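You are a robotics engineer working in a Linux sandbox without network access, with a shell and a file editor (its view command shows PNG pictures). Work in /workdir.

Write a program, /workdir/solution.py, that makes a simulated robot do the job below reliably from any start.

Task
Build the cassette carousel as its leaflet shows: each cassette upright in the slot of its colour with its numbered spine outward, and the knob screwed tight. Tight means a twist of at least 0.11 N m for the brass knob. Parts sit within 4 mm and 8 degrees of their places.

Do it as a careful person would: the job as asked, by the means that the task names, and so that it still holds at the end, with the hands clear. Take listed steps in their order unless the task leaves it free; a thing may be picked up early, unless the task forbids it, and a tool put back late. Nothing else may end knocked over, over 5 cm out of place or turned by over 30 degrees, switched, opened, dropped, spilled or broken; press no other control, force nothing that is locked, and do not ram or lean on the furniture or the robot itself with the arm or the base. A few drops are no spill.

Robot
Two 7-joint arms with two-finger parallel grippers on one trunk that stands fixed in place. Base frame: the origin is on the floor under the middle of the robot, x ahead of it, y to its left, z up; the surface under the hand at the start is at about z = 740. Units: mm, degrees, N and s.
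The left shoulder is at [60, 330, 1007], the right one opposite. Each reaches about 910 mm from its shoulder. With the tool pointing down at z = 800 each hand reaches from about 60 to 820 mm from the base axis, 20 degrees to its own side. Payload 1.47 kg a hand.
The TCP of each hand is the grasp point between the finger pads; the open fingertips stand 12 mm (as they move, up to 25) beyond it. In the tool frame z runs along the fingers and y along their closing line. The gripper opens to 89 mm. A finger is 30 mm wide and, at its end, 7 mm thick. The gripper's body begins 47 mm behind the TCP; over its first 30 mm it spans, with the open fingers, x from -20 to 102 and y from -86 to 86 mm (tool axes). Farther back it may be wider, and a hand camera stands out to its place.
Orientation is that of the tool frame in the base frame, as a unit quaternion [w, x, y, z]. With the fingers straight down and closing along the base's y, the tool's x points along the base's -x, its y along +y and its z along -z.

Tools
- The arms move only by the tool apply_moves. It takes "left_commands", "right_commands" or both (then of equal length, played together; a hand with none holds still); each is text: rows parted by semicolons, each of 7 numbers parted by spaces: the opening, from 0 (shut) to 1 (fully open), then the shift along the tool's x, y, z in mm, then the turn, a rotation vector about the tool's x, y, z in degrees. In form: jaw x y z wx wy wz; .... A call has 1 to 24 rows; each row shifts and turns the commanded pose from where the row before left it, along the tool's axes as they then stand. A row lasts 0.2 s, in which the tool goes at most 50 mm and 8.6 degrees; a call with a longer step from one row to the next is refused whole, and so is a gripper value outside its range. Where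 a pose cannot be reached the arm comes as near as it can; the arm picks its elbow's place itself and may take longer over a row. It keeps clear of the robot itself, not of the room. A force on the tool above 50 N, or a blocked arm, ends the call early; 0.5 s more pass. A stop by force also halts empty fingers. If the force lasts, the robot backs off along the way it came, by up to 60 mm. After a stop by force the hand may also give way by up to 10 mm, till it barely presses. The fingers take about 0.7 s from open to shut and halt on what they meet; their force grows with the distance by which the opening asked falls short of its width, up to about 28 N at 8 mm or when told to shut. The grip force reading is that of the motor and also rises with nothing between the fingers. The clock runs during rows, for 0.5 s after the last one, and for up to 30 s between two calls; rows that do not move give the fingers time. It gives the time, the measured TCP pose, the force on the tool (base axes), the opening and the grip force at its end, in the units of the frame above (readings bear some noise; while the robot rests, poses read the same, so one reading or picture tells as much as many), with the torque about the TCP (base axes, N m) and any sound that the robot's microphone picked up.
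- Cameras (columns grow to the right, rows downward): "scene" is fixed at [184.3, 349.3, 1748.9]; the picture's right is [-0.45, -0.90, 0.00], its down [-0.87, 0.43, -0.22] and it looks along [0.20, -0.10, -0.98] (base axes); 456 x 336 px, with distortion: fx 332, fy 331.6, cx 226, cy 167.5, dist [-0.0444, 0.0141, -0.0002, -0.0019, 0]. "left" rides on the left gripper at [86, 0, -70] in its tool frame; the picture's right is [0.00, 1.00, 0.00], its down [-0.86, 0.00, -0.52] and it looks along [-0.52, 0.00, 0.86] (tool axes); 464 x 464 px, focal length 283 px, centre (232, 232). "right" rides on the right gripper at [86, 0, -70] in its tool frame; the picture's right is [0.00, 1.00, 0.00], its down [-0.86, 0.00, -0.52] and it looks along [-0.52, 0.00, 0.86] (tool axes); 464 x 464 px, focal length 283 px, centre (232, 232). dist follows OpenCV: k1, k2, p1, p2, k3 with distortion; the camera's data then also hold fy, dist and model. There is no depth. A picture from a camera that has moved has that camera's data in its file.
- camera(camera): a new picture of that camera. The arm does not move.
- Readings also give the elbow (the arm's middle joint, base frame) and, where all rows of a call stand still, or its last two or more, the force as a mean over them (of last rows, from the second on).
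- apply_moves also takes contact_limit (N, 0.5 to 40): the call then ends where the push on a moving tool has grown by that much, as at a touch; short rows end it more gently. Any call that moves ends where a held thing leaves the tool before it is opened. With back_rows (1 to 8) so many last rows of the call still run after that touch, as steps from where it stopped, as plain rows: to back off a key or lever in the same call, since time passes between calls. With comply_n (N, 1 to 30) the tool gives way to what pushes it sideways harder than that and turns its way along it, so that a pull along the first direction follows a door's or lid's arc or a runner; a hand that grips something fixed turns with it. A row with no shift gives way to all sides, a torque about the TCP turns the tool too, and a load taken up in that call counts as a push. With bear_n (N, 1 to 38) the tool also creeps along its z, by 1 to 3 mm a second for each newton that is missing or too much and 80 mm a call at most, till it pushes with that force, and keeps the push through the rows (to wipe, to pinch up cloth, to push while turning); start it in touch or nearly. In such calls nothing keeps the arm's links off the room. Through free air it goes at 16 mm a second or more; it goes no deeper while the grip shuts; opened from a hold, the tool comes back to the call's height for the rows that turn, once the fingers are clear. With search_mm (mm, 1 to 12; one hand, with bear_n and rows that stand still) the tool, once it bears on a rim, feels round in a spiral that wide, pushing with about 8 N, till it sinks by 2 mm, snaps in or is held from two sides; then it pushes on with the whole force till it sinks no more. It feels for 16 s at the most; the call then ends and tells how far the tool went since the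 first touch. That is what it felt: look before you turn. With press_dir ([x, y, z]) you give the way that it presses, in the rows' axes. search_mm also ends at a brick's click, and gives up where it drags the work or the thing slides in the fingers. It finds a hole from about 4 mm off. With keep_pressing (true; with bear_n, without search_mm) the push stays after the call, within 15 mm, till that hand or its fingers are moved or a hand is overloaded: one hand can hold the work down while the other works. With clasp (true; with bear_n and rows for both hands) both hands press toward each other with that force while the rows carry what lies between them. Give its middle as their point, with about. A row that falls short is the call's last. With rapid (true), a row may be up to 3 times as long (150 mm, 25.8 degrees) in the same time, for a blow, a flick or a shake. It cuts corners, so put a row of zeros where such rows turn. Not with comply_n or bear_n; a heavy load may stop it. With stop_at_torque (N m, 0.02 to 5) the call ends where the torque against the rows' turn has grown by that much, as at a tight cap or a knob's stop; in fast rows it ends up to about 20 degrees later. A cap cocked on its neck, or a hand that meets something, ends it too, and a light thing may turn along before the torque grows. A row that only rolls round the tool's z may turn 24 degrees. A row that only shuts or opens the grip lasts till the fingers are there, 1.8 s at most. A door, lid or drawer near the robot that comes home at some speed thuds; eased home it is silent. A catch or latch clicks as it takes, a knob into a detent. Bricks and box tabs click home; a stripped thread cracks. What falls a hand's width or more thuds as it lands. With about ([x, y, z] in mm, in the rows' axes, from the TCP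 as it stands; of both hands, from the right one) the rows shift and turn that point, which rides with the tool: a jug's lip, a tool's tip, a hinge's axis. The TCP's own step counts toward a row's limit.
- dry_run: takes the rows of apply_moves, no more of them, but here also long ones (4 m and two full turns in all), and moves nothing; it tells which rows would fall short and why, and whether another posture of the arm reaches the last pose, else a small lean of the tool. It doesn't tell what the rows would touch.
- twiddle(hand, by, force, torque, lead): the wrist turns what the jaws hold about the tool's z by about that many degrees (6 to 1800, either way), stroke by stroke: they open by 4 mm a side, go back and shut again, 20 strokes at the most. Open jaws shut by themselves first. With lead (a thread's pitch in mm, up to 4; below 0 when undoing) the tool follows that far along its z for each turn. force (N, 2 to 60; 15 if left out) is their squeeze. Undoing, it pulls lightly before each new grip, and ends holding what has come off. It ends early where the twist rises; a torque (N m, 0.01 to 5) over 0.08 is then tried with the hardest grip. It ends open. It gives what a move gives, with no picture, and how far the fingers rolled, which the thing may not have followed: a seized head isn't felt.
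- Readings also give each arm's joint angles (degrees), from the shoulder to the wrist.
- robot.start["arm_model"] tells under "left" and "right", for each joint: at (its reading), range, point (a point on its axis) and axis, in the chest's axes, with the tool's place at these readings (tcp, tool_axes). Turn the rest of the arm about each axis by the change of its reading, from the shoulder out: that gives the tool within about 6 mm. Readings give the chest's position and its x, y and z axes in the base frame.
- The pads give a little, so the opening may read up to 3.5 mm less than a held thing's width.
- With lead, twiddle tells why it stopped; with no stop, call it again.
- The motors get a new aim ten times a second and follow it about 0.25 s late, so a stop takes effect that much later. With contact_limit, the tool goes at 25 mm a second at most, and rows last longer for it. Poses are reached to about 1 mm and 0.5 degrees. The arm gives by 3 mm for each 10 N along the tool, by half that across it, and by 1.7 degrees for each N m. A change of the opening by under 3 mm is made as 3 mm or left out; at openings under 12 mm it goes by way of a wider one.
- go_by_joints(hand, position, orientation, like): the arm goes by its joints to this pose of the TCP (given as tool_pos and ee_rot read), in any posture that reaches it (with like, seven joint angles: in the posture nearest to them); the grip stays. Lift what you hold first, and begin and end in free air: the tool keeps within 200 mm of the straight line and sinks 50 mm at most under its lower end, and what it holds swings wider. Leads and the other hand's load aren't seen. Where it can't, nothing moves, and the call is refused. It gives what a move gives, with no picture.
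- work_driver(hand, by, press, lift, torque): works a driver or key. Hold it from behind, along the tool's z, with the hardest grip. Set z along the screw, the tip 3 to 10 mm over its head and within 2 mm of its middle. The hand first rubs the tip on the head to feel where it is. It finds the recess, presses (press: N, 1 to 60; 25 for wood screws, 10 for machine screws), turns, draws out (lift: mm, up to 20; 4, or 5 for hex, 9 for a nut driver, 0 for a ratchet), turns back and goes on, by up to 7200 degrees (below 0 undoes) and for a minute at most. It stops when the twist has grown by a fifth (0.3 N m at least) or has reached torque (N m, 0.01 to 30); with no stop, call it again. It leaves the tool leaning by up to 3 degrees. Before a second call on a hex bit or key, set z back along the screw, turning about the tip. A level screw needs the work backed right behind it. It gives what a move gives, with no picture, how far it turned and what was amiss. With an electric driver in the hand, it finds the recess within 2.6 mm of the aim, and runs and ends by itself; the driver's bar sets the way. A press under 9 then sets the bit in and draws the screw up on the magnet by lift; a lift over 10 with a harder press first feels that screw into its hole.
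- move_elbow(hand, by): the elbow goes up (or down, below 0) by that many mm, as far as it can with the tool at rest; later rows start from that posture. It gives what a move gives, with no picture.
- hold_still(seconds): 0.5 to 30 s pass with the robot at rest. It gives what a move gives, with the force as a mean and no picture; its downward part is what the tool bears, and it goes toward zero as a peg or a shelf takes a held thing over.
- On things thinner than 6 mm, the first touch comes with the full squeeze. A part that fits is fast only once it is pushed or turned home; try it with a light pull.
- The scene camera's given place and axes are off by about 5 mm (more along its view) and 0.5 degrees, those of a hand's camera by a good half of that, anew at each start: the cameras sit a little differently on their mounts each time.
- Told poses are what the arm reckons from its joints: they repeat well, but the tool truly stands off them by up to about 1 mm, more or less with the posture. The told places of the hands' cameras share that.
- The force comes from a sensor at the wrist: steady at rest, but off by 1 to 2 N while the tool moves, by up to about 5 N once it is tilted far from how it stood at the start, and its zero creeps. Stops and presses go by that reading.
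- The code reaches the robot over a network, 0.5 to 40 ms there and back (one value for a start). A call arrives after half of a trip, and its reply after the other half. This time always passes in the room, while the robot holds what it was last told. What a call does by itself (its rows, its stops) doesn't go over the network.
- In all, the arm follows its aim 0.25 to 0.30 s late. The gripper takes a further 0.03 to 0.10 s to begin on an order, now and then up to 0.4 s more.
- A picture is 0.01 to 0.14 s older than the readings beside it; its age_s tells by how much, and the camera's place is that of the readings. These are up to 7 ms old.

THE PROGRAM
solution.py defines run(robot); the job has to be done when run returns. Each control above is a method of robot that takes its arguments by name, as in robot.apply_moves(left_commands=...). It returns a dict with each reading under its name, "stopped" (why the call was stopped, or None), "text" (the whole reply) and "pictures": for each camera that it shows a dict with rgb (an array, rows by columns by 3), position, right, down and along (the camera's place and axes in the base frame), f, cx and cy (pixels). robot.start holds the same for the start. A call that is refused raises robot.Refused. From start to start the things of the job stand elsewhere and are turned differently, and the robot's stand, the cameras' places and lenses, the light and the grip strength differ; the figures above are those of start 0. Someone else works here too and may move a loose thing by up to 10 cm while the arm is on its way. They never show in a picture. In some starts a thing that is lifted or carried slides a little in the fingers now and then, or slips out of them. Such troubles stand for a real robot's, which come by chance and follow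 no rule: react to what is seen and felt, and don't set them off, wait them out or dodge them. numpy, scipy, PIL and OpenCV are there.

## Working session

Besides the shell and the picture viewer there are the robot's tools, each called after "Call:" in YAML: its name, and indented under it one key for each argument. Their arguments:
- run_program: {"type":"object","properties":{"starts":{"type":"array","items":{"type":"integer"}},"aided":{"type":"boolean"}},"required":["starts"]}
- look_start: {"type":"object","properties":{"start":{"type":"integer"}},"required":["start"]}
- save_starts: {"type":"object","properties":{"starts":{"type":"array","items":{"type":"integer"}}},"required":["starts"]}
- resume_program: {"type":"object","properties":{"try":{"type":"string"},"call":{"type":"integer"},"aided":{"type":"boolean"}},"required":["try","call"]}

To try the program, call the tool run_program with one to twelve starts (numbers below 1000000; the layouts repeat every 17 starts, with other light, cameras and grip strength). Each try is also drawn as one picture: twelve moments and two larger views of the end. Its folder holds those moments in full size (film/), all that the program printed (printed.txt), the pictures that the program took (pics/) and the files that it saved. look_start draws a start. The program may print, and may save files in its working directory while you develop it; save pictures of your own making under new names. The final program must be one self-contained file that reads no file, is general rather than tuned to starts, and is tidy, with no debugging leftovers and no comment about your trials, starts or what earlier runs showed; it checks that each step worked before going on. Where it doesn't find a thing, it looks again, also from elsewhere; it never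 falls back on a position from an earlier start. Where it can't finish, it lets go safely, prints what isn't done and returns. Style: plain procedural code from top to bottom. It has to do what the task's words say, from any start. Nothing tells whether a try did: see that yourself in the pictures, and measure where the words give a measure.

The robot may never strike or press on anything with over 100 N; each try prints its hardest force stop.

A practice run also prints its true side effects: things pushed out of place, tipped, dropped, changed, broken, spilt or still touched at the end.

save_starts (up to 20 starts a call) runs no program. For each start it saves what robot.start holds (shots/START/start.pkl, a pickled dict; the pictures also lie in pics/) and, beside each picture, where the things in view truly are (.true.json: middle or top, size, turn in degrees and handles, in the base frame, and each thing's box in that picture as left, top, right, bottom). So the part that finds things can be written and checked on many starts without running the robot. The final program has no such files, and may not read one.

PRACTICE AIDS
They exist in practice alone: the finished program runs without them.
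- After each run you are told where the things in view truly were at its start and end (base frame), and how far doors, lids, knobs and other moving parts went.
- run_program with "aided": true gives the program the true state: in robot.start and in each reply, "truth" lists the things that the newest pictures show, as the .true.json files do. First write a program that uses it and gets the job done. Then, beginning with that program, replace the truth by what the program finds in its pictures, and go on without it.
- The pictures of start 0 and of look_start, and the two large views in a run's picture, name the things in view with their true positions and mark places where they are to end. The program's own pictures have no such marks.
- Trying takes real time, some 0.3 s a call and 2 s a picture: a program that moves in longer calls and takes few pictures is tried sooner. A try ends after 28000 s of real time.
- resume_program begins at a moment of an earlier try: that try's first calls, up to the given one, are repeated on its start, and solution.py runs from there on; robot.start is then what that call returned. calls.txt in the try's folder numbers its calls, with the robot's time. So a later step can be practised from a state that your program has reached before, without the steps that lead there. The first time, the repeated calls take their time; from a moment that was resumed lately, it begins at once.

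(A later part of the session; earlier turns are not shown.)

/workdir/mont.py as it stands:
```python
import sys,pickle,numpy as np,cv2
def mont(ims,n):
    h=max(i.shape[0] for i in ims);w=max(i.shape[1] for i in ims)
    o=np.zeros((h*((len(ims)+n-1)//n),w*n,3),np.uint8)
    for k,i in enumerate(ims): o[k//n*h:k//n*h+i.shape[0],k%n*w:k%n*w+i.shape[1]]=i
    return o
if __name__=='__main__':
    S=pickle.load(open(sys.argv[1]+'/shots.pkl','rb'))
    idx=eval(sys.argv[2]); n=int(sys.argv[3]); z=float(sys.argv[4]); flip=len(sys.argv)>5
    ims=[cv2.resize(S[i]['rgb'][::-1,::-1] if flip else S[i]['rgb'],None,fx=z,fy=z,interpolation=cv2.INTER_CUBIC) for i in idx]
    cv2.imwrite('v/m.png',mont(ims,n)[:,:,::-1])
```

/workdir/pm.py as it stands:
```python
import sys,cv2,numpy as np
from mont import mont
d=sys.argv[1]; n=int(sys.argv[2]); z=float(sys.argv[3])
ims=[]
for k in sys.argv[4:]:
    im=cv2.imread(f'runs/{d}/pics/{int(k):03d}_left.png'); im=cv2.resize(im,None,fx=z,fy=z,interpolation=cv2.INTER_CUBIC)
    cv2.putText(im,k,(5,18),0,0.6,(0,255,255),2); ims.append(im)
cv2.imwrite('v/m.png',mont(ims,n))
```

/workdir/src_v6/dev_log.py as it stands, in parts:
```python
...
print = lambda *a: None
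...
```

Call:
run_program:
  starts: [210,211,212,213,214,215,216,217,218,219,220,221]

```text
start 210: the program ran to its end; ended at 881 s after 553 calls; force stops 0; side effects: none; picture: runs/042_start210/film.png
truly, at the start (base frame, mm): carousel foot middle [702.0, 215.0, 831.0], turned 3.0 degrees; brass bearing middle [587.0, 230.0, 745.0], turned 101.0 degrees; carousel platter middle [689.0, -62.0, 763.0], turned -83.0 degrees; red cassette case middle [702.0, 448.0, 798.0], turned -90.0 degrees; orange cassette case middle [598.0, 402.0, 798.0], turned -90.0 degrees; yellow cassette case middle [702.0, 356.0, 798.0], turned -90.0 degrees; green cassette case middle [598.0, 494.0, 798.0], turned -90.0 degrees; teal cassette case middle [598.0, 356.0, 798.0], turned -90.0 degrees; blue cassette case middle [702.0, 402.0, 798.0], turned -90.0 degrees; purple cassette case middle [598.0, 448.0, 798.0], turned -90.0 degrees; pink cassette case middle [702.0, 494.0, 798.0], turned -90.0 degrees; carousel column middle [506.0, 458.0, 776.0], turned -38.0 degrees; carousel crown middle [481.0, 116.0, 750.0], turned -149.0 degrees; brass knob middle [505.0, 380.0, 755.0], turned 11.0 degrees; lantern post middle [505.0, -217.0, 828.0], turned -90.0 degrees; lantern post middle [505.0, -269.0, 828.0], turned 90.0 degrees
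truly, at the end (base frame, mm): carousel platter middle [702.0, 216.0, 794.0], turned -8.0 degrees; red cassette case middle [692.0, 150.0, 831.0], turned -8.0 degrees; orange cassette case middle [741.0, 163.0, 831.0], turned 37.0 degrees; yellow cassette case middle [766.0, 206.0, 831.0], turned 82.0 degrees; green cassette case middle [754.0, 255.0, 831.0], turned 127.0 degrees; teal cassette case middle [712.0, 281.0, 831.0], turned 172.0 degrees; blue cassette case middle [662.0, 269.0, 831.0], turned -143.0 degrees; purple cassette case middle [636.0, 225.0, 831.0], turned -98.0 degrees; pink cassette case middle [649.0, 176.0, 831.0], turned -53.0 degrees; carousel column middle [702.0, 216.0, 853.0], turned -83.0 degrees; carousel crown middle [702.0, 216.0, 899.0], turned -129.0 degrees; brass knob middle [702.0, 216.0, 925.0], turned 14.0 degrees; lantern post middle [505.0, -373.0, 828.0], turned -90.0 degrees; brass post cap middle [475.0, -475.0, 753.0], turned 90.0 degrees; lantern post middle [505.0, -321.0, 828.0], turned 0.0 degrees; brass post cap middle [535.0, -495.0, 753.0], turned 90.0 degrees
The carousel is built and its knob is tight.

start 211: the program ran to its end; ended at 890 s after 536 calls; force stops 0; side effects: none; picture: runs/042_start211/film.png
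truly, at the start (base frame, mm): carousel foot middle [485.0, 109.0, 831.0], turned -112.0 degrees; brass bearing middle [280.0, 338.0, 745.0], turned -163.0 degrees; carousel platter middle [476.0, -118.0, 763.0], turned -84.0 degrees; red cassette case middle [502.0, 348.0, 798.0], turned -90.0 degrees; orange cassette case middle [398.0, 302.0, 798.0], turned -90.0 degrees; yellow cassette case middle [502.0, 256.0, 798.0], turned -90.0 degrees; green cassette case middle [398.0, 394.0, 798.0], turned -90.0 degrees; teal cassette case middle [398.0, 256.0, 798.0], turned -90.0 degrees; blue cassette case middle [502.0, 302.0, 798.0], turned -90.0 degrees; purple cassette case middle [398.0, 348.0, 798.0], turned -90.0 degrees; pink cassette case middle [502.0, 394.0, 798.0], turned -90.0 degrees; carousel column middle [237.0, 180.0, 776.0], turned -180.0 degrees; carousel crown middle [282.0, -78.0, 750.0], turned -36.0 degrees; brass knob middle [322.0, 208.0, 755.0], turned -115.0 degrees; carousel leaflet middle [740.0, 124.0, 873.0], turned -88.0 degrees; paper panel middle [467.0, -350.0, 811.0], turned -90.0 degrees
truly, at the end (base frame, mm): carousel platter middle [485.0, 109.0, 794.0], turned -94.0 degrees; red cassette case middle [420.0, 114.0, 831.0], turned -94.0 degrees; orange cassette case middle [436.0, 66.0, 831.0], turned -50.0 degrees; yellow cassette case middle [481.0, 45.0, 831.0], turned -4.0 degrees; green cassette case middle [528.0, 60.0, 831.0], turned 41.0 degrees; teal cassette case middle [552.0, 104.0, 831.0], turned 86.0 degrees; blue cassette case middle [535.0, 152.0, 831.0], turned 131.0 degrees; purple cassette case middle [490.0, 175.0, 831.0], turned 176.0 degrees; pink cassette case middle [442.0, 159.0, 831.0], turned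 -139.0 degrees; carousel crown middle [485.0, 110.0, 899.0], turned -26.0 degrees; brass knob middle [485.0, 110.0, 925.0], turned -122.0 degrees; lantern post middle [305.0, -473.0, 828.0], turned -90.0 degrees; lantern post middle [305.0, -421.0, 828.0], turned 0.0 degrees; lantern post middle [305.0, -369.0, 828.0], turned 90.0 degrees; brass post cap middle [275.0, -575.0, 753.0], turned 90.0 degrees; brass post cap middle [335.0, -595.0, 753.0], turned 90.0 degrees
The carousel is built and its knob is tight.

start 212: the program ran to its end; ended at 4394 s after 2701 calls; force stops 0; side effects: none; picture: runs/042_start212/film.png
truly, at the start (base frame, mm): carousel foot middle [749.0, 114.0, 831.0], turned 159.0 degrees; brass bearing middle [537.0, 364.0, 745.0], turned 67.0 degrees; carousel platter middle [743.0, -145.0, 763.0], turned -7.0 degrees; red cassette case middle [752.0, 348.0, 798.0], turned -90.0 degrees; orange cassette case middle [648.0, 302.0, 798.0], turned -90.0 degrees; yellow cassette case middle [752.0, 256.0, 798.0], turned -90.0 degrees; green cassette case middle [648.0, 394.0, 798.0], turned -90.0 degrees; teal cassette case middle [648.0, 256.0, 798.0], turned -90.0 degrees; blue cassette case middle [752.0, 302.0, 798.0], turned -90.0 degrees; purple cassette case middle [648.0, 348.0, 798.0], turned -90.0 degrees; pink cassette case middle [752.0, 394.0, 798.0], turned -90.0 degrees; carousel column middle [542.0, 95.0, 776.0], turned -65.0 degrees; carousel crown middle [506.0, -69.0, 750.0], turned -141.0 degrees; brass knob middle [862.0, 278.0, 755.0], turned 71.0 degrees; lantern post middle [555.0, -317.0, 828.0], turned -90.0 degrees; lantern post middle [555.0, -369.0, 828.0], turned 90.0 degrees
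truly, at the end (base frame, mm): carousel foot middle [685.0, 118.0, 831.0], turned 158.0 degrees; carousel platter middle [685.0, 118.0, 794.0], turned -100.0 degrees; red cassette case middle [619.0, 130.0, 831.0], turned -100.0 degrees; orange cassette case middle [629.0, 81.0, 831.0], turned -56.0 degrees; yellow cassette case middle [672.0, 52.0, 831.0], turned -11.0 degrees; green cassette case middle [722.0, 63.0, 831.0], turned 35.0 degrees; teal cassette case middle [648.0, 256.0, 798.0], turned -90.0 degrees; blue cassette case middle [752.0, 302.0, 798.0], turned -90.0 degrees; purple cassette case middle [830.0, 353.0, 748.0], turned 40.0 degrees; pink cassette case middle [647.0, 173.0, 832.0], turned -146.0 degrees; carousel column middle [684.0, 118.0, 853.0], turned 120.0 degrees; carousel crown middle [506.0, -69.0, 750.0], turned -141.0 degrees; brass knob middle [863.0, 259.0, 755.0], turned 74.0 degrees; lantern post middle [555.0, -473.0, 828.0], turned -90.0 degrees; lantern post middle [555.0, -421.0, 828.0], turned 0.0 degrees; brass post cap middle [525.0, -575.0, 753.0], turned 90.0 degrees
At bearing: the bearing left the fingers.
At purple: the purple left the fingers.
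At purple: the purple can't be brought to its place.
At purple: the purple can't be brought to its place.
At purple: the purple can't be brought to its place.
At purple: the purple can't be brought to its place.
At purple: the purple can't be brought to its place.
Not done: purple, blue, teal, crown, knob, tightening the knob.

start 213: the program ran to its end; ended at 978 s after 609 calls; force stops 0; side effects: none; picture: runs/042_start213/film.png
truly, at the start (base frame, mm): carousel foot middle [645.0, 75.0, 831.0], turned -86.0 degrees; brass bearing middle [424.0, 325.0, 745.0], turned -15.0 degrees; carousel platter middle [625.0, -159.0, 763.0], turned -80.0 degrees; red cassette case middle [652.0, 348.0, 798.0], turned -90.0 degrees; orange cassette case middle [548.0, 302.0, 798.0], turned -90.0 degrees; yellow cassette case middle [652.0, 256.0, 798.0], turned -90.0 degrees; green cassette case middle [548.0, 394.0, 798.0], turned -90.0 degrees; teal cassette case middle [548.0, 256.0, 798.0], turned -90.0 degrees; blue cassette case middle [652.0, 302.0, 798.0], turned -90.0 degrees; purple cassette case middle [548.0, 348.0, 798.0], turned -90.0 degrees; pink cassette case middle [652.0, 394.0, 798.0], turned -90.0 degrees; carousel column middle [444.0, 92.0, 776.0], turned 30.0 degrees; carousel crown middle [434.0, -95.0, 750.0], turned -91.0 degrees; brass knob middle [512.0, 35.0, 755.0], turned -123.0 degrees; lantern post middle [455.0, -317.0, 828.0], turned -90.0 degrees; lantern post middle [455.0, -369.0, 828.0], turned 90.0 degrees
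truly, at the end (base frame, mm): carousel platter middle [645.0, 75.0, 794.0], turned 8.0 degrees; red cassette case middle [653.0, 9.0, 831.0], turned 8.0 degrees; orange cassette case middle [696.0, 35.0, 831.0], turned 53.0 degrees; yellow cassette case middle [710.0, 83.0, 831.0], turned 98.0 degrees; green cassette case middle [684.0, 127.0, 831.0], turned 142.0 degrees; teal cassette case middle [636.0, 140.0, 831.0], turned -172.0 degrees; blue cassette case middle [592.0, 115.0, 831.0], turned -127.0 degrees; purple cassette case middle [579.0, 66.0, 831.0], turned -82.0 degrees; pink cassette case middle [604.0, 22.0, 831.0], turned -37.0 degrees; carousel crown middle [645.0, 75.0, 899.0], turned -51.0 degrees; brass knob middle [645.0, 75.0, 925.0], turned -81.0 degrees; lantern post middle [455.0, -473.0, 828.0], turned -90.0 degrees; lantern post middle [455.0, -421.0, 828.0], turned 0.0 degrees; lantern post middle [455.0, -369.0, 828.0], turned 90.0 degrees; brass post cap middle [425.0, -575.0, 753.0], turned 90.0 degrees; lantern post middle [455.0, -317.0, 828.0], turned -90.0 degrees
The carousel is built and its knob is tight.

start 214: the program ran to its end; ended at 878 s after 536 calls; force stops 0; side effects: none; picture: runs/042_start214/film.png
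truly, at the start (base frame, mm): carousel foot middle [497.0, 182.0, 831.0], turned 136.0 degrees; brass bearing middle [316.0, 184.0, 745.0], turned -119.0 degrees; carousel platter middle [498.0, -53.0, 763.0], turned -177.0 degrees; red cassette case middle [502.0, 448.0, 798.0], turned -90.0 degrees; orange cassette case middle [398.0, 402.0, 798.0], turned -90.0 degrees; yellow cassette case middle [502.0, 356.0, 798.0], turned -90.0 degrees; green cassette case middle [398.0, 494.0, 798.0], turned -90.0 degrees; teal cassette case middle [398.0, 356.0, 798.0], turned -90.0 degrees; blue cassette case middle [502.0, 402.0, 798.0], turned -90.0 degrees; purple cassette case middle [398.0, 448.0, 798.0], turned -90.0 degrees; pink cassette case middle [502.0, 494.0, 798.0], turned -90.0 degrees; carousel column middle [344.0, -45.0, 776.0], turned -53.0 degrees; carousel crown middle [306.0, 86.0, 750.0], turned 84.0 degrees; brass knob middle [278.0, 516.0, 755.0], turned -79.0 degrees; paper panel middle [503.0, -250.0, 811.0], turned -90.0 degrees; paper panel middle [543.0, -250.0, 811.0], turned -90.0 degrees
truly, at the end (base frame, mm): carousel platter middle [497.0, 182.0, 794.0], turned -177.0 degrees; red cassette case middle [495.0, 249.0, 831.0], turned -177.0 degrees; orange cassette case middle [449.0, 226.0, 831.0], turned -132.0 degrees; yellow cassette case middle [432.0, 179.0, 831.0], turned -87.0 degrees; green cassette case middle [454.0, 134.0, 831.0], turned -42.0 degrees; teal cassette case middle [501.0, 117.0, 831.0], turned 3.0 degrees; blue cassette case middle [547.0, 138.0, 831.0], turned 47.0 degrees; purple cassette case middle [564.0, 186.0, 831.0], turned 92.0 degrees; pink cassette case middle [542.0, 231.0, 831.0], turned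 137.0 degrees; carousel crown middle [497.0, 183.0, 899.0], turned 103.0 degrees; brass knob middle [497.0, 182.0, 925.0], turned -146.0 degrees; lantern post middle [305.0, -373.0, 828.0], turned -90.0 degrees; brass post cap middle [275.0, -475.0, 753.0], turned 90.0 degrees; brass post cap middle [335.0, -495.0, 753.0], turned 90.0 degrees; lantern post middle [305.0, -321.0, 828.0], turned 0.0 degrees; lantern post middle [305.0, -269.0, 828.0], turned 90.0 degrees
The carousel is built and its knob is tight.

start 215: the program ran to its end; ended at 888 s after 559 calls; force stops 0; side effects: none; picture: runs/042_start215/film.png
truly, at the start (base frame, mm): carousel foot middle [719.0, 219.0, 831.0], turned -53.0 degrees; brass bearing middle [579.0, 223.0, 745.0], turned -5.0 degrees; carousel platter middle [599.0, -47.0, 763.0], turned -157.0 degrees; red cassette case middle [702.0, 448.0, 798.0], turned -90.0 degrees; orange cassette case middle [598.0, 402.0, 798.0], turned -90.0 degrees; yellow cassette case middle [702.0, 356.0, 798.0], turned -90.0 degrees; green cassette case middle [598.0, 494.0, 798.0], turned -90.0 degrees; teal cassette case middle [598.0, 356.0, 798.0], turned -90.0 degrees; blue cassette case middle [702.0, 402.0, 798.0], turned -90.0 degrees; purple cassette case middle [598.0, 448.0, 798.0], turned -90.0 degrees; pink cassette case middle [702.0, 494.0, 798.0], turned -90.0 degrees; carousel column middle [512.0, 383.0, 776.0], turned -137.0 degrees; carousel crown middle [478.0, 182.0, 750.0], turned -3.0 degrees; brass knob middle [478.0, 552.0, 755.0], turned 171.0 degrees; lantern post middle [505.0, -217.0, 828.0], turned -90.0 degrees; paper panel middle [623.0, -250.0, 811.0], turned -90.0 degrees
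truly, at the end (base frame, mm): carousel platter middle [718.0, 219.0, 794.0], turned 18.0 degrees; red cassette case middle [738.0, 157.0, 831.0], turned 18.0 degrees; orange cassette case middle [776.0, 189.0, 831.0], turned 63.0 degrees; yellow cassette case middle [781.0, 238.0, 831.0], turned 108.0 degrees; green cassette case middle [748.0, 277.0, 831.0], turned 153.0 degrees; teal cassette case middle [698.0, 282.0, 831.0], turned -163.0 degrees; blue cassette case middle [659.0, 250.0, 831.0], turned -117.0 degrees; purple cassette case middle [655.0, 199.0, 831.0], turned -72.0 degrees; pink cassette case middle [688.0, 160.0, 831.0], turned -27.0 degrees; carousel crown middle [719.0, 219.0, 899.0], turned -10.0 degrees; brass knob middle [719.0, 219.0, 925.0], turned -38.0 degrees; lantern post middle [505.0, -373.0, 828.0], turned -90.0 degrees; brass post cap middle [475.0, -475.0, 753.0], turned 90.0 degrees; lantern post middle [505.0, -321.0, 828.0], turned 0.0 degrees; brass post cap middle [535.0, -495.0, 753.0], turned 90.0 degrees
The carousel is built and its knob is tight.

start 216: the program ran to its end; ended at 1057 s after 692 calls; force stops 0; side effects: none; picture: runs/042_start216/film.png
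truly, at the start (base frame, mm): carousel foot middle [723.0, 192.0, 831.0], turned 148.0 degrees; brass bearing middle [589.0, 265.0, 745.0], turned -9.0 degrees; carousel platter middle [705.0, -64.0, 763.0], turned -93.0 degrees; red cassette case middle [752.0, 448.0, 798.0], turned -90.0 degrees; orange cassette case middle [648.0, 402.0, 798.0], turned -90.0 degrees; yellow cassette case middle [752.0, 356.0, 798.0], turned -90.0 degrees; green cassette case middle [648.0, 494.0, 798.0], turned -90.0 degrees; teal cassette case middle [648.0, 356.0, 798.0], turned -90.0 degrees; blue cassette case middle [752.0, 402.0, 798.0], turned -90.0 degrees; purple cassette case middle [648.0, 448.0, 798.0], turned -90.0 degrees; pink cassette case middle [752.0, 494.0, 798.0], turned -90.0 degrees; carousel column middle [512.0, 349.0, 776.0], turned 83.0 degrees; carousel crown middle [532.0, 17.0, 750.0], turned 177.0 degrees; brass knob middle [550.0, 172.0, 755.0], turned 43.0 degrees; lantern post middle [555.0, -217.0, 828.0], turned -90.0 degrees; lantern post middle [555.0, -269.0, 828.0], turned 90.0 degrees
truly, at the end (base frame, mm): carousel platter middle [703.0, 191.0, 794.0], turned 4.0 degrees; red cassette case middle [707.0, 125.0, 831.0], turned 4.0 degrees; orange cassette case middle [752.0, 148.0, 831.0], turned 49.0 degrees; yellow cassette case middle [768.0, 195.0, 831.0], turned 94.0 degrees; green cassette case middle [746.0, 240.0, 831.0], turned 139.0 degrees; teal cassette case middle [698.0, 256.0, 831.0], turned -176.0 degrees; blue cassette case middle [653.0, 235.0, 831.0], turned -131.0 degrees; purple cassette case middle [636.0, 187.0, 831.0], turned -86.0 degrees; pink cassette case middle [660.0, 142.0, 831.0], turned -41.0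 degrees; carousel crown middle [703.0, 192.0, 899.0], turned -163.0 degrees; brass knob middle [703.0, 191.0, 925.0], turned 55.0 degrees; brass post cap middle [525.0, -475.0, 753.0], turned 90.0 degrees; lantern post middle [555.0, -321.0, 828.0], turned 0.0 degrees
At bearing: the fingers didn't close on the bearing as they should.
The carousel is built and its knob is tight.

start 217: the program ran to its end; ended at 247 s after 178 calls; force stops 0; side effects: none; picture: runs/042_start217/film.png
truly, at the start (base frame, mm): carousel foot middle [652.0, 71.0, 831.0], turned -168.0 degrees; brass bearing middle [502.0, 446.0, 745.0], turned -70.0 degrees; carousel platter middle [687.0, -158.0, 763.0], turned -14.0 degrees; red cassette case middle [702.0, 348.0, 798.0], turned -90.0 degrees; orange cassette case middle [598.0, 302.0, 798.0], turned -90.0 degrees; yellow cassette case middle [702.0, 256.0, 798.0], turned -90.0 degrees; green cassette case middle [598.0, 394.0, 798.0], turned -90.0 degrees; teal cassette case middle [598.0, 256.0, 798.0], turned -90.0 degrees; blue cassette case middle [702.0, 302.0, 798.0], turned -90.0 degrees; purple cassette case middle [598.0, 348.0, 798.0], turned -90.0 degrees; pink cassette case middle [702.0, 394.0, 798.0], turned -90.0 degrees; carousel column middle [491.0, 332.0, 776.0], turned -128.0 degrees; carousel crown middle [483.0, -57.0, 750.0], turned 157.0 degrees; brass knob middle [643.0, 206.0, 755.0], turned 55.0 degrees; lantern post middle [505.0, -317.0, 828.0], turned -90.0 degrees; lantern post middle [505.0, -369.0, 828.0], turned 90.0 degrees
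truly, at the end (base frame, mm): carousel foot middle [652.0, 71.0, 831.0], turned -168.0 degrees; brass bearing middle [652.0, 71.0, 766.0], turned -50.0 degrees; carousel platter middle [556.0, 133.0, 779.0], turned 42.0 degrees; red cassette case middle [702.0, 348.0, 798.0], turned -90.0 degrees; orange cassette case middle [598.0, 302.0, 798.0], turned -90.0 degrees; yellow cassette case middle [702.0, 256.0, 798.0], turned -90.0 degrees; green cassette case middle [598.0, 394.0, 798.0], turned -90.0 degrees; teal cassette case middle [598.0, 256.0, 798.0], turned -90.0 degrees; blue cassette case middle [702.0, 302.0, 798.0], turned -90.0 degrees; purple cassette case middle [598.0, 348.0, 798.0], turned -90.0 degrees; pink cassette case middle [702.0, 394.0, 798.0], turned -90.0 degrees; carousel column middle [491.0, 332.0, 776.0], turned -128.0 degrees; carousel crown middle [483.0, -57.0, 750.0], turned 157.0 degrees; lantern post middle [505.0, -473.0, 828.0], turned -90.0 degrees; lantern post middle [505.0, -421.0, 828.0], turned 0.0 degrees; lantern post middle [505.0, -369.0, 828.0], turned 90.0 degrees
At platter: the hand met something on its way.
At platter: there is no room to set the platter down.
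At platter: there is no room to set the platter down.
At platter: there is no room to set the platter down.
At platter: there is no room to set the platter down.
At platter: there is no room to set the platter down.
While clearing away: there is no room to set the platter down.
Not done: platter, column, green, yellow, orange, red, pink, purple, blue, teal, crown, knob, tightening the knob.

start 218: the program ran to its end; ended at 863 s after 515 calls; force stops 0; side effects: none; picture: runs/042_start218/film.png
truly, at the start (base frame, mm): carousel foot middle [568.0, 87.0, 831.0], turned -10.0 degrees; brass bearing middle [420.0, 146.0, 745.0], turned 93.0 degrees; carousel platter middle [595.0, -131.0, 763.0], turned 93.0 degrees; red cassette case middle [602.0, 348.0, 798.0], turned -90.0 degrees; orange cassette case middle [498.0, 302.0, 798.0], turned -90.0 degrees; yellow cassette case middle [602.0, 256.0, 798.0], turned -90.0 degrees; green cassette case middle [498.0, 394.0, 798.0], turned -90.0 degrees; teal cassette case middle [498.0, 256.0, 798.0], turned -90.0 degrees; blue cassette case middle [602.0, 302.0, 798.0], turned -90.0 degrees; purple cassette case middle [498.0, 348.0, 798.0], turned -90.0 degrees; pink cassette case middle [602.0, 394.0, 798.0], turned -90.0 degrees; carousel column middle [400.0, 222.0, 776.0], turned 129.0 degrees; carousel crown middle [406.0, -120.0, 750.0], turned -137.0 degrees; brass knob middle [406.0, 356.0, 755.0], turned 178.0 degrees; lantern post middle [405.0, -317.0, 828.0], turned -90.0 degrees; paper panel middle [523.0, -350.0, 811.0], turned -90.0 degrees
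truly, at the end (base frame, mm): carousel platter middle [567.0, 87.0, 794.0], turned 81.0 degrees; red cassette case middle [633.0, 76.0, 831.0], turned 82.0 degrees; orange cassette case middle [621.0, 126.0, 831.0], turned 126.0 degrees; yellow cassette case middle [577.0, 152.0, 831.0], turned 171.0 degrees; green cassette case middle [529.0, 140.0, 831.0], turned -143.0 degrees; teal cassette case middle [502.0, 97.0, 831.0], turned -99.0 degrees; blue cassette case middle [514.0, 47.0, 831.0], turned -54.0 degrees; purple cassette case middle [557.0, 21.0, 831.0], turned -9.0 degrees; pink cassette case middle [606.0, 33.0, 831.0], turned 36.0 degrees; carousel crown middle [567.0, 87.0, 899.0], turned -127.0 degrees; brass knob middle [568.0, 87.0, 925.0], turned -120.0 degrees; lantern post middle [405.0, -473.0, 828.0], turned -90.0 degrees; lantern post middle [405.0, -421.0, 828.0], turned 0.0 degrees; lantern post middle [405.0, -369.0, 828.0], turned 90.0 degrees; brass post cap middle [375.0, -575.0, 753.0], turned 90.0 degrees; lantern post middle [405.0, -317.0, 828.0], turned -90.0 degrees
The carousel is built and its knob is tight.

start 219: the program ran to its end; ended at 996 s after 638 calls; force stops 0; side effects: none; picture: runs/042_start219/film.png
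truly, at the start (base frame, mm): carousel foot middle [685.0, 88.0, 831.0], turned 58.0 degrees; brass bearing middle [528.0, 173.0, 745.0], turned -165.0 degrees; carousel platter middle [683.0, -162.0, 763.0], turned -96.0 degrees; red cassette case middle [702.0, 348.0, 798.0], turned -90.0 degrees; orange cassette case middle [598.0, 302.0, 798.0], turned -90.0 degrees; yellow cassette case middle [702.0, 256.0, 798.0], turned -90.0 degrees; green cassette case middle [598.0, 394.0, 798.0], turned -90.0 degrees; teal cassette case middle [598.0, 256.0, 798.0], turned -90.0 degrees; blue cassette case middle [702.0, 302.0, 798.0], turned -90.0 degrees; purple cassette case middle [598.0, 348.0, 798.0], turned -90.0 degrees; pink cassette case middle [702.0, 394.0, 798.0], turned -90.0 degrees; carousel column middle [483.0, 89.0, 776.0], turned 65.0 degrees; carousel crown middle [490.0, -22.0, 750.0], turned 88.0 degrees; brass knob middle [501.0, 458.0, 755.0], turned 148.0 degrees; lantern post middle [505.0, -317.0, 828.0], turned -90.0 degrees; lantern post middle [505.0, -369.0, 828.0], turned 90.0 degrees
truly, at the end (base frame, mm): carousel platter middle [676.0, 92.0, 794.0], turned -1.0 degrees; red cassette case middle [673.0, 26.0, 831.0], turned -1.0 degrees; orange cassette case middle [721.0, 44.0, 831.0], turned 44.0 degrees; yellow cassette case middle [741.0, 89.0, 831.0], turned 89.0 degrees; green cassette case middle [724.0, 136.0, 831.0], turned 134.0 degrees; teal cassette case middle [678.0, 158.0, 831.0], turned 179.0 degrees; blue cassette case middle [630.0, 140.0, 831.0], turned -136.0 degrees; purple cassette case middle [609.0, 94.0, 831.0], turned -92.0 degrees; pink cassette case middle [627.0, 46.0, 831.0], turned -47.0 degrees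; carousel crown middle [676.0, 92.0, 899.0], turned 147.0 degrees; brass knob middle [676.0, 92.0, 925.0], turned -11.0 degrees; lantern post middle [505.0, -473.0, 828.0], turned -90.0 degrees; lantern post middle [505.0, -421.0, 828.0], turned 0.0 degrees; lantern post middle [505.0, -369.0, 828.0], turned 90.0 degrees; brass post cap middle [475.0, -575.0, 753.0], turned 90.0 degrees; lantern post middle [505.0, -317.0, 828.0], turned -90.0 degrees
At bearing: the bearing left the fingers.
The carousel is built and its knob is tight.

start 220: the program ran to its end; ended at 954 s after 599 calls; force stops 0; side effects: none; picture: runs/042_start220/film.png
truly, at the start (base frame, mm): carousel foot middle [649.0, 139.0, 831.0], turned 82.0 degrees; brass bearing middle [517.0, 119.0, 745.0], turned -142.0 degrees; carousel platter middle [636.0, -69.0, 763.0], turned -88.0 degrees; red cassette case middle [702.0, 348.0, 798.0], turned -90.0 degrees; orange cassette case middle [598.0, 302.0, 798.0], turned -90.0 degrees; yellow cassette case middle [702.0, 256.0, 798.0], turned -90.0 degrees; green cassette case middle [598.0, 394.0, 798.0], turned -90.0 degrees; teal cassette case middle [598.0, 256.0, 798.0], turned -90.0 degrees; blue cassette case middle [702.0, 302.0, 798.0], turned -90.0 degrees; purple cassette case middle [598.0, 348.0, 798.0], turned -90.0 degrees; pink cassette case middle [702.0, 394.0, 798.0], turned -90.0 degrees; carousel column middle [805.0, 70.0, 776.0], turned -177.0 degrees; carousel crown middle [465.0, -16.0, 750.0], turned 179.0 degrees; brass knob middle [487.0, 301.0, 755.0], turned -64.0 degrees; lantern post middle [505.0, -317.0, 828.0], turned -90.0 degrees; paper panel middle [623.0, -350.0, 811.0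], turned -90.0 degrees
truly, at the end (base frame, mm): carousel platter middle [650.0, 119.0, 794.0], turned 83.0 degrees; red cassette case middle [716.0, 111.0, 831.0], turned 83.0 degrees; orange cassette case middle [702.0, 160.0, 831.0], turned 128.0 degrees; yellow cassette case middle [657.0, 185.0, 831.0], turned 173.0 degrees; green cassette case middle [609.0, 170.0, 831.0], turned -142.0 degrees; teal cassette case middle [584.0, 127.0, 831.0], turned -97.0 degrees; blue cassette case middle [599.0, 78.0, 831.0], turned -52.0 degrees; purple cassette case middle [643.0, 53.0, 831.0], turned -7.0 degrees; pink cassette case middle [691.0, 68.0, 831.0], turned 39.0 degrees; carousel crown middle [650.0, 119.0, 899.0], turned -160.0 degrees; brass knob middle [650.0, 119.0, 925.0], turned -72.0 degrees; lantern post middle [505.0, -473.0, 828.0], turned -90.0 degrees; lantern post middle [505.0, -421.0, 828.0], turned 0.0 degrees; lantern post middle [505.0, -369.0, 828.0], turned 90.0 degrees; brass post cap middle [475.0, -575.0, 753.0], turned 90.0 degrees; lantern post middle [505.0, -317.0, 828.0], turned -90.0 degrees
The carousel is built and its knob is tight.

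start 221: the program ran to its end; ended at 893 s after 540 calls; force stops 0; side effects: none; picture: runs/042_start221/film.png
truly, at the start (base frame, mm): carousel foot middle [453.0, 192.0, 831.0], turned -90.0 degrees; brass bearing middle [307.0, 283.0, 745.0], turned -145.0 degrees; carousel platter middle [448.0, -33.0, 763.0], turned -97.0 degrees; red cassette case middle [502.0, 448.0, 798.0], turned -90.0 degrees; orange cassette case middle [398.0, 402.0, 798.0], turned -90.0 degrees; yellow cassette case middle [502.0, 356.0, 798.0], turned -90.0 degrees; green cassette case middle [398.0, 494.0, 798.0], turned -90.0 degrees; teal cassette case middle [398.0, 356.0, 798.0], turned -90.0 degrees; blue cassette case middle [502.0, 402.0, 798.0], turned -90.0 degrees; purple cassette case middle [398.0, 448.0, 798.0], turned -90.0 degrees; pink cassette case middle [502.0, 494.0, 798.0], turned -90.0 degrees; carousel crown middle [261.0, 157.0, 750.0], turned -84.0 degrees; brass knob middle [344.0, 168.0, 755.0], turned 77.0 degrees; carousel leaflet middle [704.0, 145.0, 873.0], turned -94.0 degrees; paper panel middle [467.0, -250.0, 811.0], turned -90.0 degrees; paper panel middle [423.0, -250.0, 811.0], turned -90.0 degrees
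truly, at the end (base frame, mm): carousel platter middle [453.0, 192.0, 794.0], turned -149.0 degrees; red cassette case middle [419.0, 249.0, 831.0], turned -149.0 degrees; orange cassette case middle [389.0, 207.0, 831.0], turned -104.0 degrees; yellow cassette case middle [397.0, 158.0, 831.0], turned -59.0 degrees; green cassette case middle [438.0, 129.0, 831.0], turned -14.0 degrees; teal cassette case middle [488.0, 135.0, 831.0], turned 31.0 degrees; blue cassette case middle [517.0, 177.0, 831.0], turned 76.0 degrees; purple cassette case middle [510.0, 227.0, 831.0], turned 121.0 degrees; pink cassette case middle [469.0, 257.0, 831.0], turned 166.0 degrees; carousel crown middle [454.0, 192.0, 899.0], turned -114.0 degrees; brass knob middle [453.0, 192.0, 925.0], turned 99.0 degrees; lantern post middle [305.0, -373.0, 828.0], turned -90.0 degrees; brass post cap middle [275.0, -475.0, 753.0], turned 90.0 degrees; brass post cap middle [335.0, -495.0, 753.0], turned 90.0 degrees; carousel leaflet middle [704.0, 145.0, 873.0], turned -94.0 degrees; lantern post middle [305.0, -321.0, 828.0], turned 0.0 degrees
The carousel is built and its knob is tight.
```

```bash
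cd /workdir && ls runs/042_start217/pics/*left.png | xargs -n1 basename | sed 's/_left.png//' | tr '\n' ' '; tail -42 runs/042_start217/calls.txt | tr '\n' ';'
```

```text
000 007 011 014 018 021 025 030 034 038 046 058 076 083 090 101 114 129 152 184 196 137 196.6 s apply_moves;138 197.7 s apply_moves;139 198.9 s apply_moves;140 200.1 s apply_moves;141 201.2 s apply_moves;142 202.4 s apply_moves;143 203.6 s apply_moves;144 204.8 s apply_moves;145 205.9 s apply_moves;146 206.9 s apply_moves;147 207.9 s apply_moves;148 208.9 s apply_moves;149 210.0 s apply_moves;150 212.4 s apply_moves;151 213.3 s apply_moves;152 214.6 s apply_moves;153 215.5 s apply_moves;154 217.5 s go_by_joints;155 219.2 s apply_moves;156 220.0 s apply_moves;157 220.0 s camera;158 221.2 s apply_moves;159 222.8 s apply_moves;160 224.1 s apply_moves;161 225.3 s apply_moves;162 226.5 s apply_moves;163 228.8 s apply_moves;164 230.8 s go_by_joints;165 232.0 s go_by_joints;166 233.6 s apply_moves;167 234.4 s apply_moves;168 234.4 s camera;169 236.7 s apply_moves;170 238.2 s apply_moves;171 239.4 s apply_moves;172 240.5 s apply_moves;173 241.5 s apply_moves;174 242.7 s apply_moves;175 243.5 s apply_moves;176 245.1 s go_by_joints;177 246.6 s go_by_joints;178 247.4 s apply_moves;
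```

View /workdir/runs/042_start217/film.png

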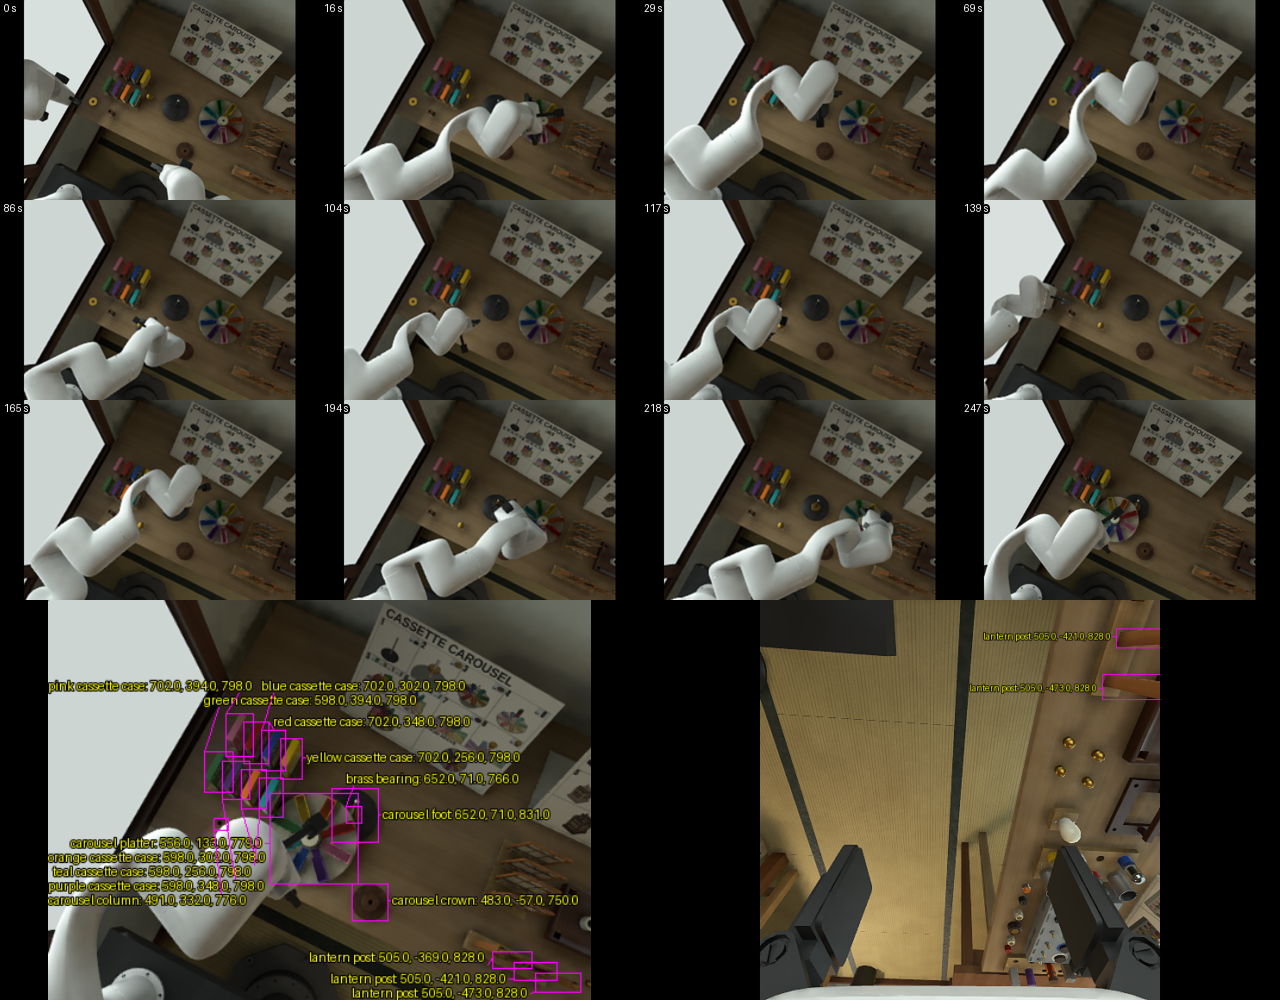

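```bash
cd /workdir && python3 pm.py 042_start217 2 1.5 184 196; cat runs/042_start217/pics/196_left.json; cat runs/042_start217/pics/184_left.json
```

```text
{"position": [541.6, 31.4, 1007.4], "right": [-0.3483, 0.9374, 0.0003], "down": [0.3698, 0.1371, 0.9189], "along": [0.8613, 0.3201, -0.3944], "f": 282.6, "cx": 232.0, "cy": 232.0, "age_s": 0.111}{"position": [571.5, -135.3, 872.0], "right": [0.1776, 0.9841, -0.0006], "down": [0.3999, -0.0716, 0.9138], "along": [0.8991, -0.1625, -0.4062], "f": 282.6, "cx": 232.0, "cy": 232.0, "age_s": 0.114}
```

View /workdir/v/m.png

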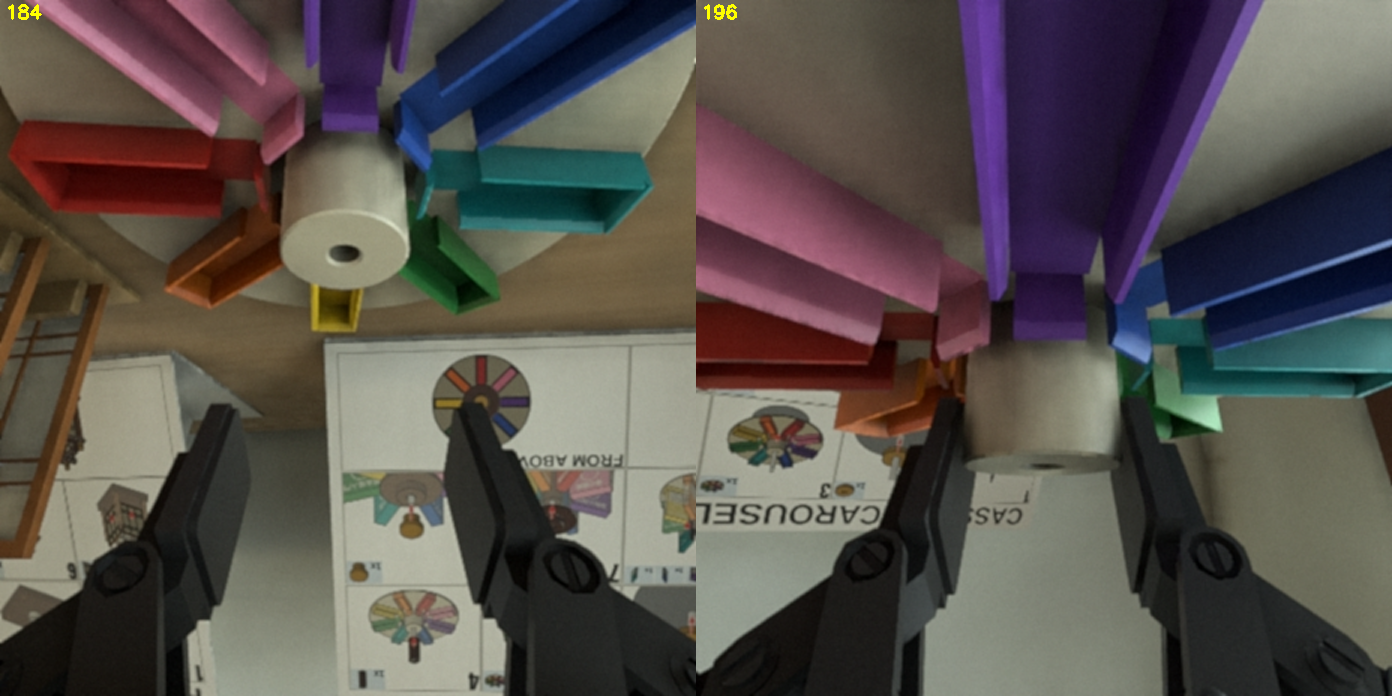

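```bash
cd /workdir && cat > probe.py <<'E'
def run(robot):
    r = robot.start
    print({k: r[k] for k in r if k.startswith('left_') or k == 'stopped'})
    t = robot.camera(camera="scene")['truth']
    t = t['things'] if isinstance(t, dict) else t
    for a in t:
        if any(n in a['name'] for n in ('platter', 'foot', 'purple', 'knob')): print(a['name'], a['centre'], a['yaw'], a['tilt'], a['foot_top_z'])
E
cp probe.py solution.py; cat src/dev_res.py | cut -c1-400; cat mkres.py
```

```text
import base64, zlib
def _run(robot):
    state, start = pickle.loads(zlib.decompress(base64.b64decode("eJzNWXtcE1cWDu+HlIq6teKjKasuVYgJAQRR7yjWURG0vl8IIZmQYExiMiHgi6gEQSPUOtTatS1UpXWx1aqrSLUTbXe1Xd+6pWqVhwoI/kCFbUtF3TsvEkBi7P6z4+8Xb84955vvfPecO3eCyb1QxufR1xoi2OKuwtR6wvKa2rBcmylIkmp0mGC5QYUrJTqdJJOw+CXpMKlGrcd1BilObCMsHrQnYfFSyxiXbUQcz0zEuqQQG4lZRHCcS5ynmVB4WDxkeKYWo0Jc5VFEXi4z62ZxGUskJCRMewYv+iOOhxMpebHCtP0Jptl7fyWHvx7iveFWLblhUZ/HXl
    job = SimpleNamespace(robot=robot, reply=robot.start, arm=arm_of(start, "left"), pressed=True, tight=False, **state)
    job.arm.gap = 0 if job.held else float(reading(job, "finger_gap"))
    experiment(job)
def truth(job, name):
    r = job.robot.camera(camera="left")
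    return [f"{a['centre']} y{a['yaw']} t{a['tilt']} z{a['foot_top_z']}" for a in _things(r) or [] if _short(a['name']) == name]
def experiment(job):
    for n in ('red','blue'): ORDER.remove(n); job.built.remove(n); del job.poses[n]
    ORDER.remove('orange'); job.lost.clear(); job.poses.pop('orange',0)
    log('takes', thread_takes(job), truth(job,'knob'))
    job.held=None; job.poses['knob']=measured_pose(job)@job.grip; job.lost.add('knob')
    call(job,'twiddle',hand='left',by=360,lead=1.25); job.arm.gap=None; set_gap(job,47); log(truth(job,'knob'))
    empty_hand(job); take_stock(job, 0); build(job); finish(job); log('DONE',not_done(job))
import sys,pickle,base64,subprocess,zlib
p=pickle.load(open(f'runs/{sys.argv[1]}.pkl','rb')); s=pickle.load(open('shots/0/start.pkl','rb'))
blob=base64.b64encode(zlib.compress(pickle.dumps((p['job'],{k:v for k,v in s.items() if k not in('pictures','truth')})))).decode()
open('src/dev_res.py','w').write(f'''
import base64, zlib
def _run(robot):
    state, start = pickle.loads(zlib.decompress(base64.b64decode("{blob}")))
    job = SimpleNamespace(robot=robot, reply=robot.start, arm=arm_of(start, "left"), pressed=True, tight=False, **state)
    job.arm.gap = 0 if job.held else float(reading(job, "finger_gap"))
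    experiment(job)
def truth(job, name):
    r = job.robot.camera(camera="left")
    return [f"{{a['centre']}} y{{a['yaw']}} t{{a['tilt']}} z{{a['foot_top_z']}}" for a in _things(r) or [] if _short(a['name']) == name]
'''+open(sys.argv[2]).read())
subprocess.run(['./mk.sh','dev_log.py','dev_res.py'])
```

Call:
resume_program:
  try: "042_start217"
  call: 169
  aided: true

```text
start 217: the program ran to its end; ended at 237 s after 1 calls; force stops 0; side effects: carousel platter is still touched; picture: runs/043_start217/film.png
truly, at the start (base frame, mm): carousel foot middle [652.0, 71.0, 831.0], turned -168.0 degrees; brass bearing middle [502.0, 446.0, 745.0], turned -70.0 degrees; carousel platter middle [687.0, -158.0, 763.0], turned -14.0 degrees; red cassette case middle [702.0, 348.0, 798.0], turned -90.0 degrees; orange cassette case middle [598.0, 302.0, 798.0], turned -90.0 degrees; yellow cassette case middle [702.0, 256.0, 798.0], turned -90.0 degrees; green cassette case middle [598.0, 394.0, 798.0], turned -90.0 degrees; teal cassette case middle [598.0, 256.0, 798.0], turned -90.0 degrees; blue cassette case middle [702.0, 302.0, 798.0], turned -90.0 degrees; purple cassette case middle [598.0, 348.0, 798.0], turned -90.0 degrees; pink cassette case middle [702.0, 394.0, 798.0], turned -90.0 degrees; carousel column middle [491.0, 332.0, 776.0], turned -128.0 degrees; carousel crown middle [483.0, -57.0, 750.0], turned 157.0 degrees; brass knob middle [643.0, 206.0, 755.0], turned 55.0 degrees; lantern post middle [505.0, -317.0, 828.0], turned -90.0 degrees; lantern post middle [505.0, -369.0, 828.0], turned 90.0 degrees
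truly, at the end (base frame, mm): carousel foot middle [652.0, 71.0, 831.0], turned -168.0 degrees; brass bearing middle [652.0, 71.0, 766.0], turned -50.0 degrees; carousel platter middle [656.0, 74.0, 953.0], turned 16.0 degrees; red cassette case middle [702.0, 348.0, 798.0], turned -90.0 degrees; orange cassette case middle [598.0, 302.0, 798.0], turned -90.0 degrees; yellow cassette case middle [702.0, 256.0, 798.0], turned -90.0 degrees; green cassette case middle [598.0, 394.0, 798.0], turned -90.0 degrees; teal cassette case middle [598.0, 256.0, 798.0], turned -90.0 degrees; blue cassette case middle [702.0, 302.0, 798.0], turned -90.0 degrees; purple cassette case middle [598.0, 348.0, 798.0], turned -90.0 degrees; pink cassette case middle [702.0, 394.0, 798.0], turned -90.0 degrees; carousel column middle [491.0, 332.0, 776.0], turned -128.0 degrees; carousel crown middle [483.0, -57.0, 750.0], turned 157.0 degrees; brass knob middle [500.0, 180.0, 755.0], turned 75.0 degrees; carousel leaflet middle [961.0, -5.0, 873.0], turned -97.0 degrees; lantern post middle [505.0, -473.0, 828.0], turned -90.0 degrees
{'stopped': None, 'left_tool_pos': [641.9, 68.5, 982.6], 'left_ee_rot': [0.442, -0.156, 0.88, 0.08], 'left_wrist_force': [0.1, 0.7, -3.1], 'left_torque': [-0.09, 0.08, -0.07], 'left_finger_gap': 40.8, 'left_grasp_force': 27.8, 'left_joint angles': [40.8, 16.4, -7.6, 108.1, -68.7, 42.1, -77.1], 'left_elbow': [165.0, 248.9, 1273.0]}
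carousel foot [652.0, 71.0, 831.0] -168.0 0 [740.0, 922.0]
carousel platter [656.0, 74.0, 953.0] 16.0 18 [896.0, 1011.0]
purple cassette case [598.0, 348.0, 798.0] -90.0 0 [744.0, 853.0]
brass knob [500.0, 180.0, 755.0] 75.0 0 [740.0, 771.0]
```

Call:
resume_program:
  try: "042_start217"
  call: 167
  aided: true

```text
start 217: the program ran to its end; ended at 234 s after 1 calls; force stops 0; side effects: carousel platter is still touched; picture: runs/044_start217/film.png
truly, at the start (base frame, mm): carousel foot middle [652.0, 71.0, 831.0], turned -168.0 degrees; brass bearing middle [502.0, 446.0, 745.0], turned -70.0 degrees; carousel platter middle [687.0, -158.0, 763.0], turned -14.0 degrees; red cassette case middle [702.0, 348.0, 798.0], turned -90.0 degrees; orange cassette case middle [598.0, 302.0, 798.0], turned -90.0 degrees; yellow cassette case middle [702.0, 256.0, 798.0], turned -90.0 degrees; green cassette case middle [598.0, 394.0, 798.0], turned -90.0 degrees; teal cassette case middle [598.0, 256.0, 798.0], turned -90.0 degrees; blue cassette case middle [702.0, 302.0, 798.0], turned -90.0 degrees; purple cassette case middle [598.0, 348.0, 798.0], turned -90.0 degrees; pink cassette case middle [702.0, 394.0, 798.0], turned -90.0 degrees; carousel column middle [491.0, 332.0, 776.0], turned -128.0 degrees; carousel crown middle [483.0, -57.0, 750.0], turned 157.0 degrees; brass knob middle [643.0, 206.0, 755.0], turned 55.0 degrees; lantern post middle [505.0, -317.0, 828.0], turned -90.0 degrees; lantern post middle [505.0, -369.0, 828.0], turned 90.0 degrees
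truly, at the end (base frame, mm): carousel foot middle [652.0, 71.0, 831.0], turned -168.0 degrees; brass bearing middle [652.0, 71.0, 766.0], turned -50.0 degrees; carousel platter middle [652.0, 71.0, 967.0], turned 16.0 degrees; red cassette case middle [702.0, 348.0, 798.0], turned -90.0 degrees; orange cassette case middle [598.0, 302.0, 798.0], turned -90.0 degrees; yellow cassette case middle [702.0, 256.0, 798.0], turned -90.0 degrees; green cassette case middle [598.0, 394.0, 798.0], turned -90.0 degrees; teal cassette case middle [598.0, 256.0, 798.0], turned -90.0 degrees; blue cassette case middle [702.0, 302.0, 798.0], turned -90.0 degrees; purple cassette case middle [598.0, 348.0, 798.0], turned -90.0 degrees; pink cassette case middle [702.0, 394.0, 798.0], turned -90.0 degrees; carousel column middle [491.0, 332.0, 776.0], turned -128.0 degrees; carousel crown middle [483.0, -57.0, 750.0], turned 157.0 degrees; carousel leaflet middle [961.0, -5.0, 873.0], turned -97.0 degrees; lantern post middle [505.0, -473.0, 828.0], turned -90.0 degrees; lantern post middle [505.0, -421.0, 828.0], turned 0.0 degrees
{'stopped': None, 'left_tool_pos': [646.7, 69.4, 1000.0], 'left_ee_rot': [0.302, -0.168, 0.937, 0.054], 'left_wrist_force': [0.0, 0.4, -3.5], 'left_mean force': [-0.06, 0.52, -3.36], 'left_torque': [-0.05, 0.02, -0.03], 'left_finger_gap': 40.8, 'left_grasp_force': 27.9, 'left_joint angles': [32.7, 17.5, -1.8, 98.8, -38.1, 46.5, -106.0], 'left_elbow': [176.9, 257.1, 1271.0]}
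carousel foot [652.0, 71.0, 831.0] -168.0 0 [740.0, 922.0]
carousel platter [652.0, 71.0, 967.0] 16.0 0 [943.0, 991.0]
purple cassette case [598.0, 348.0, 798.0] -90.0 0 [744.0, 853.0]
brass knob [500.0, 180.0, 755.0] 75.0 0 [740.0, 771.0]
```

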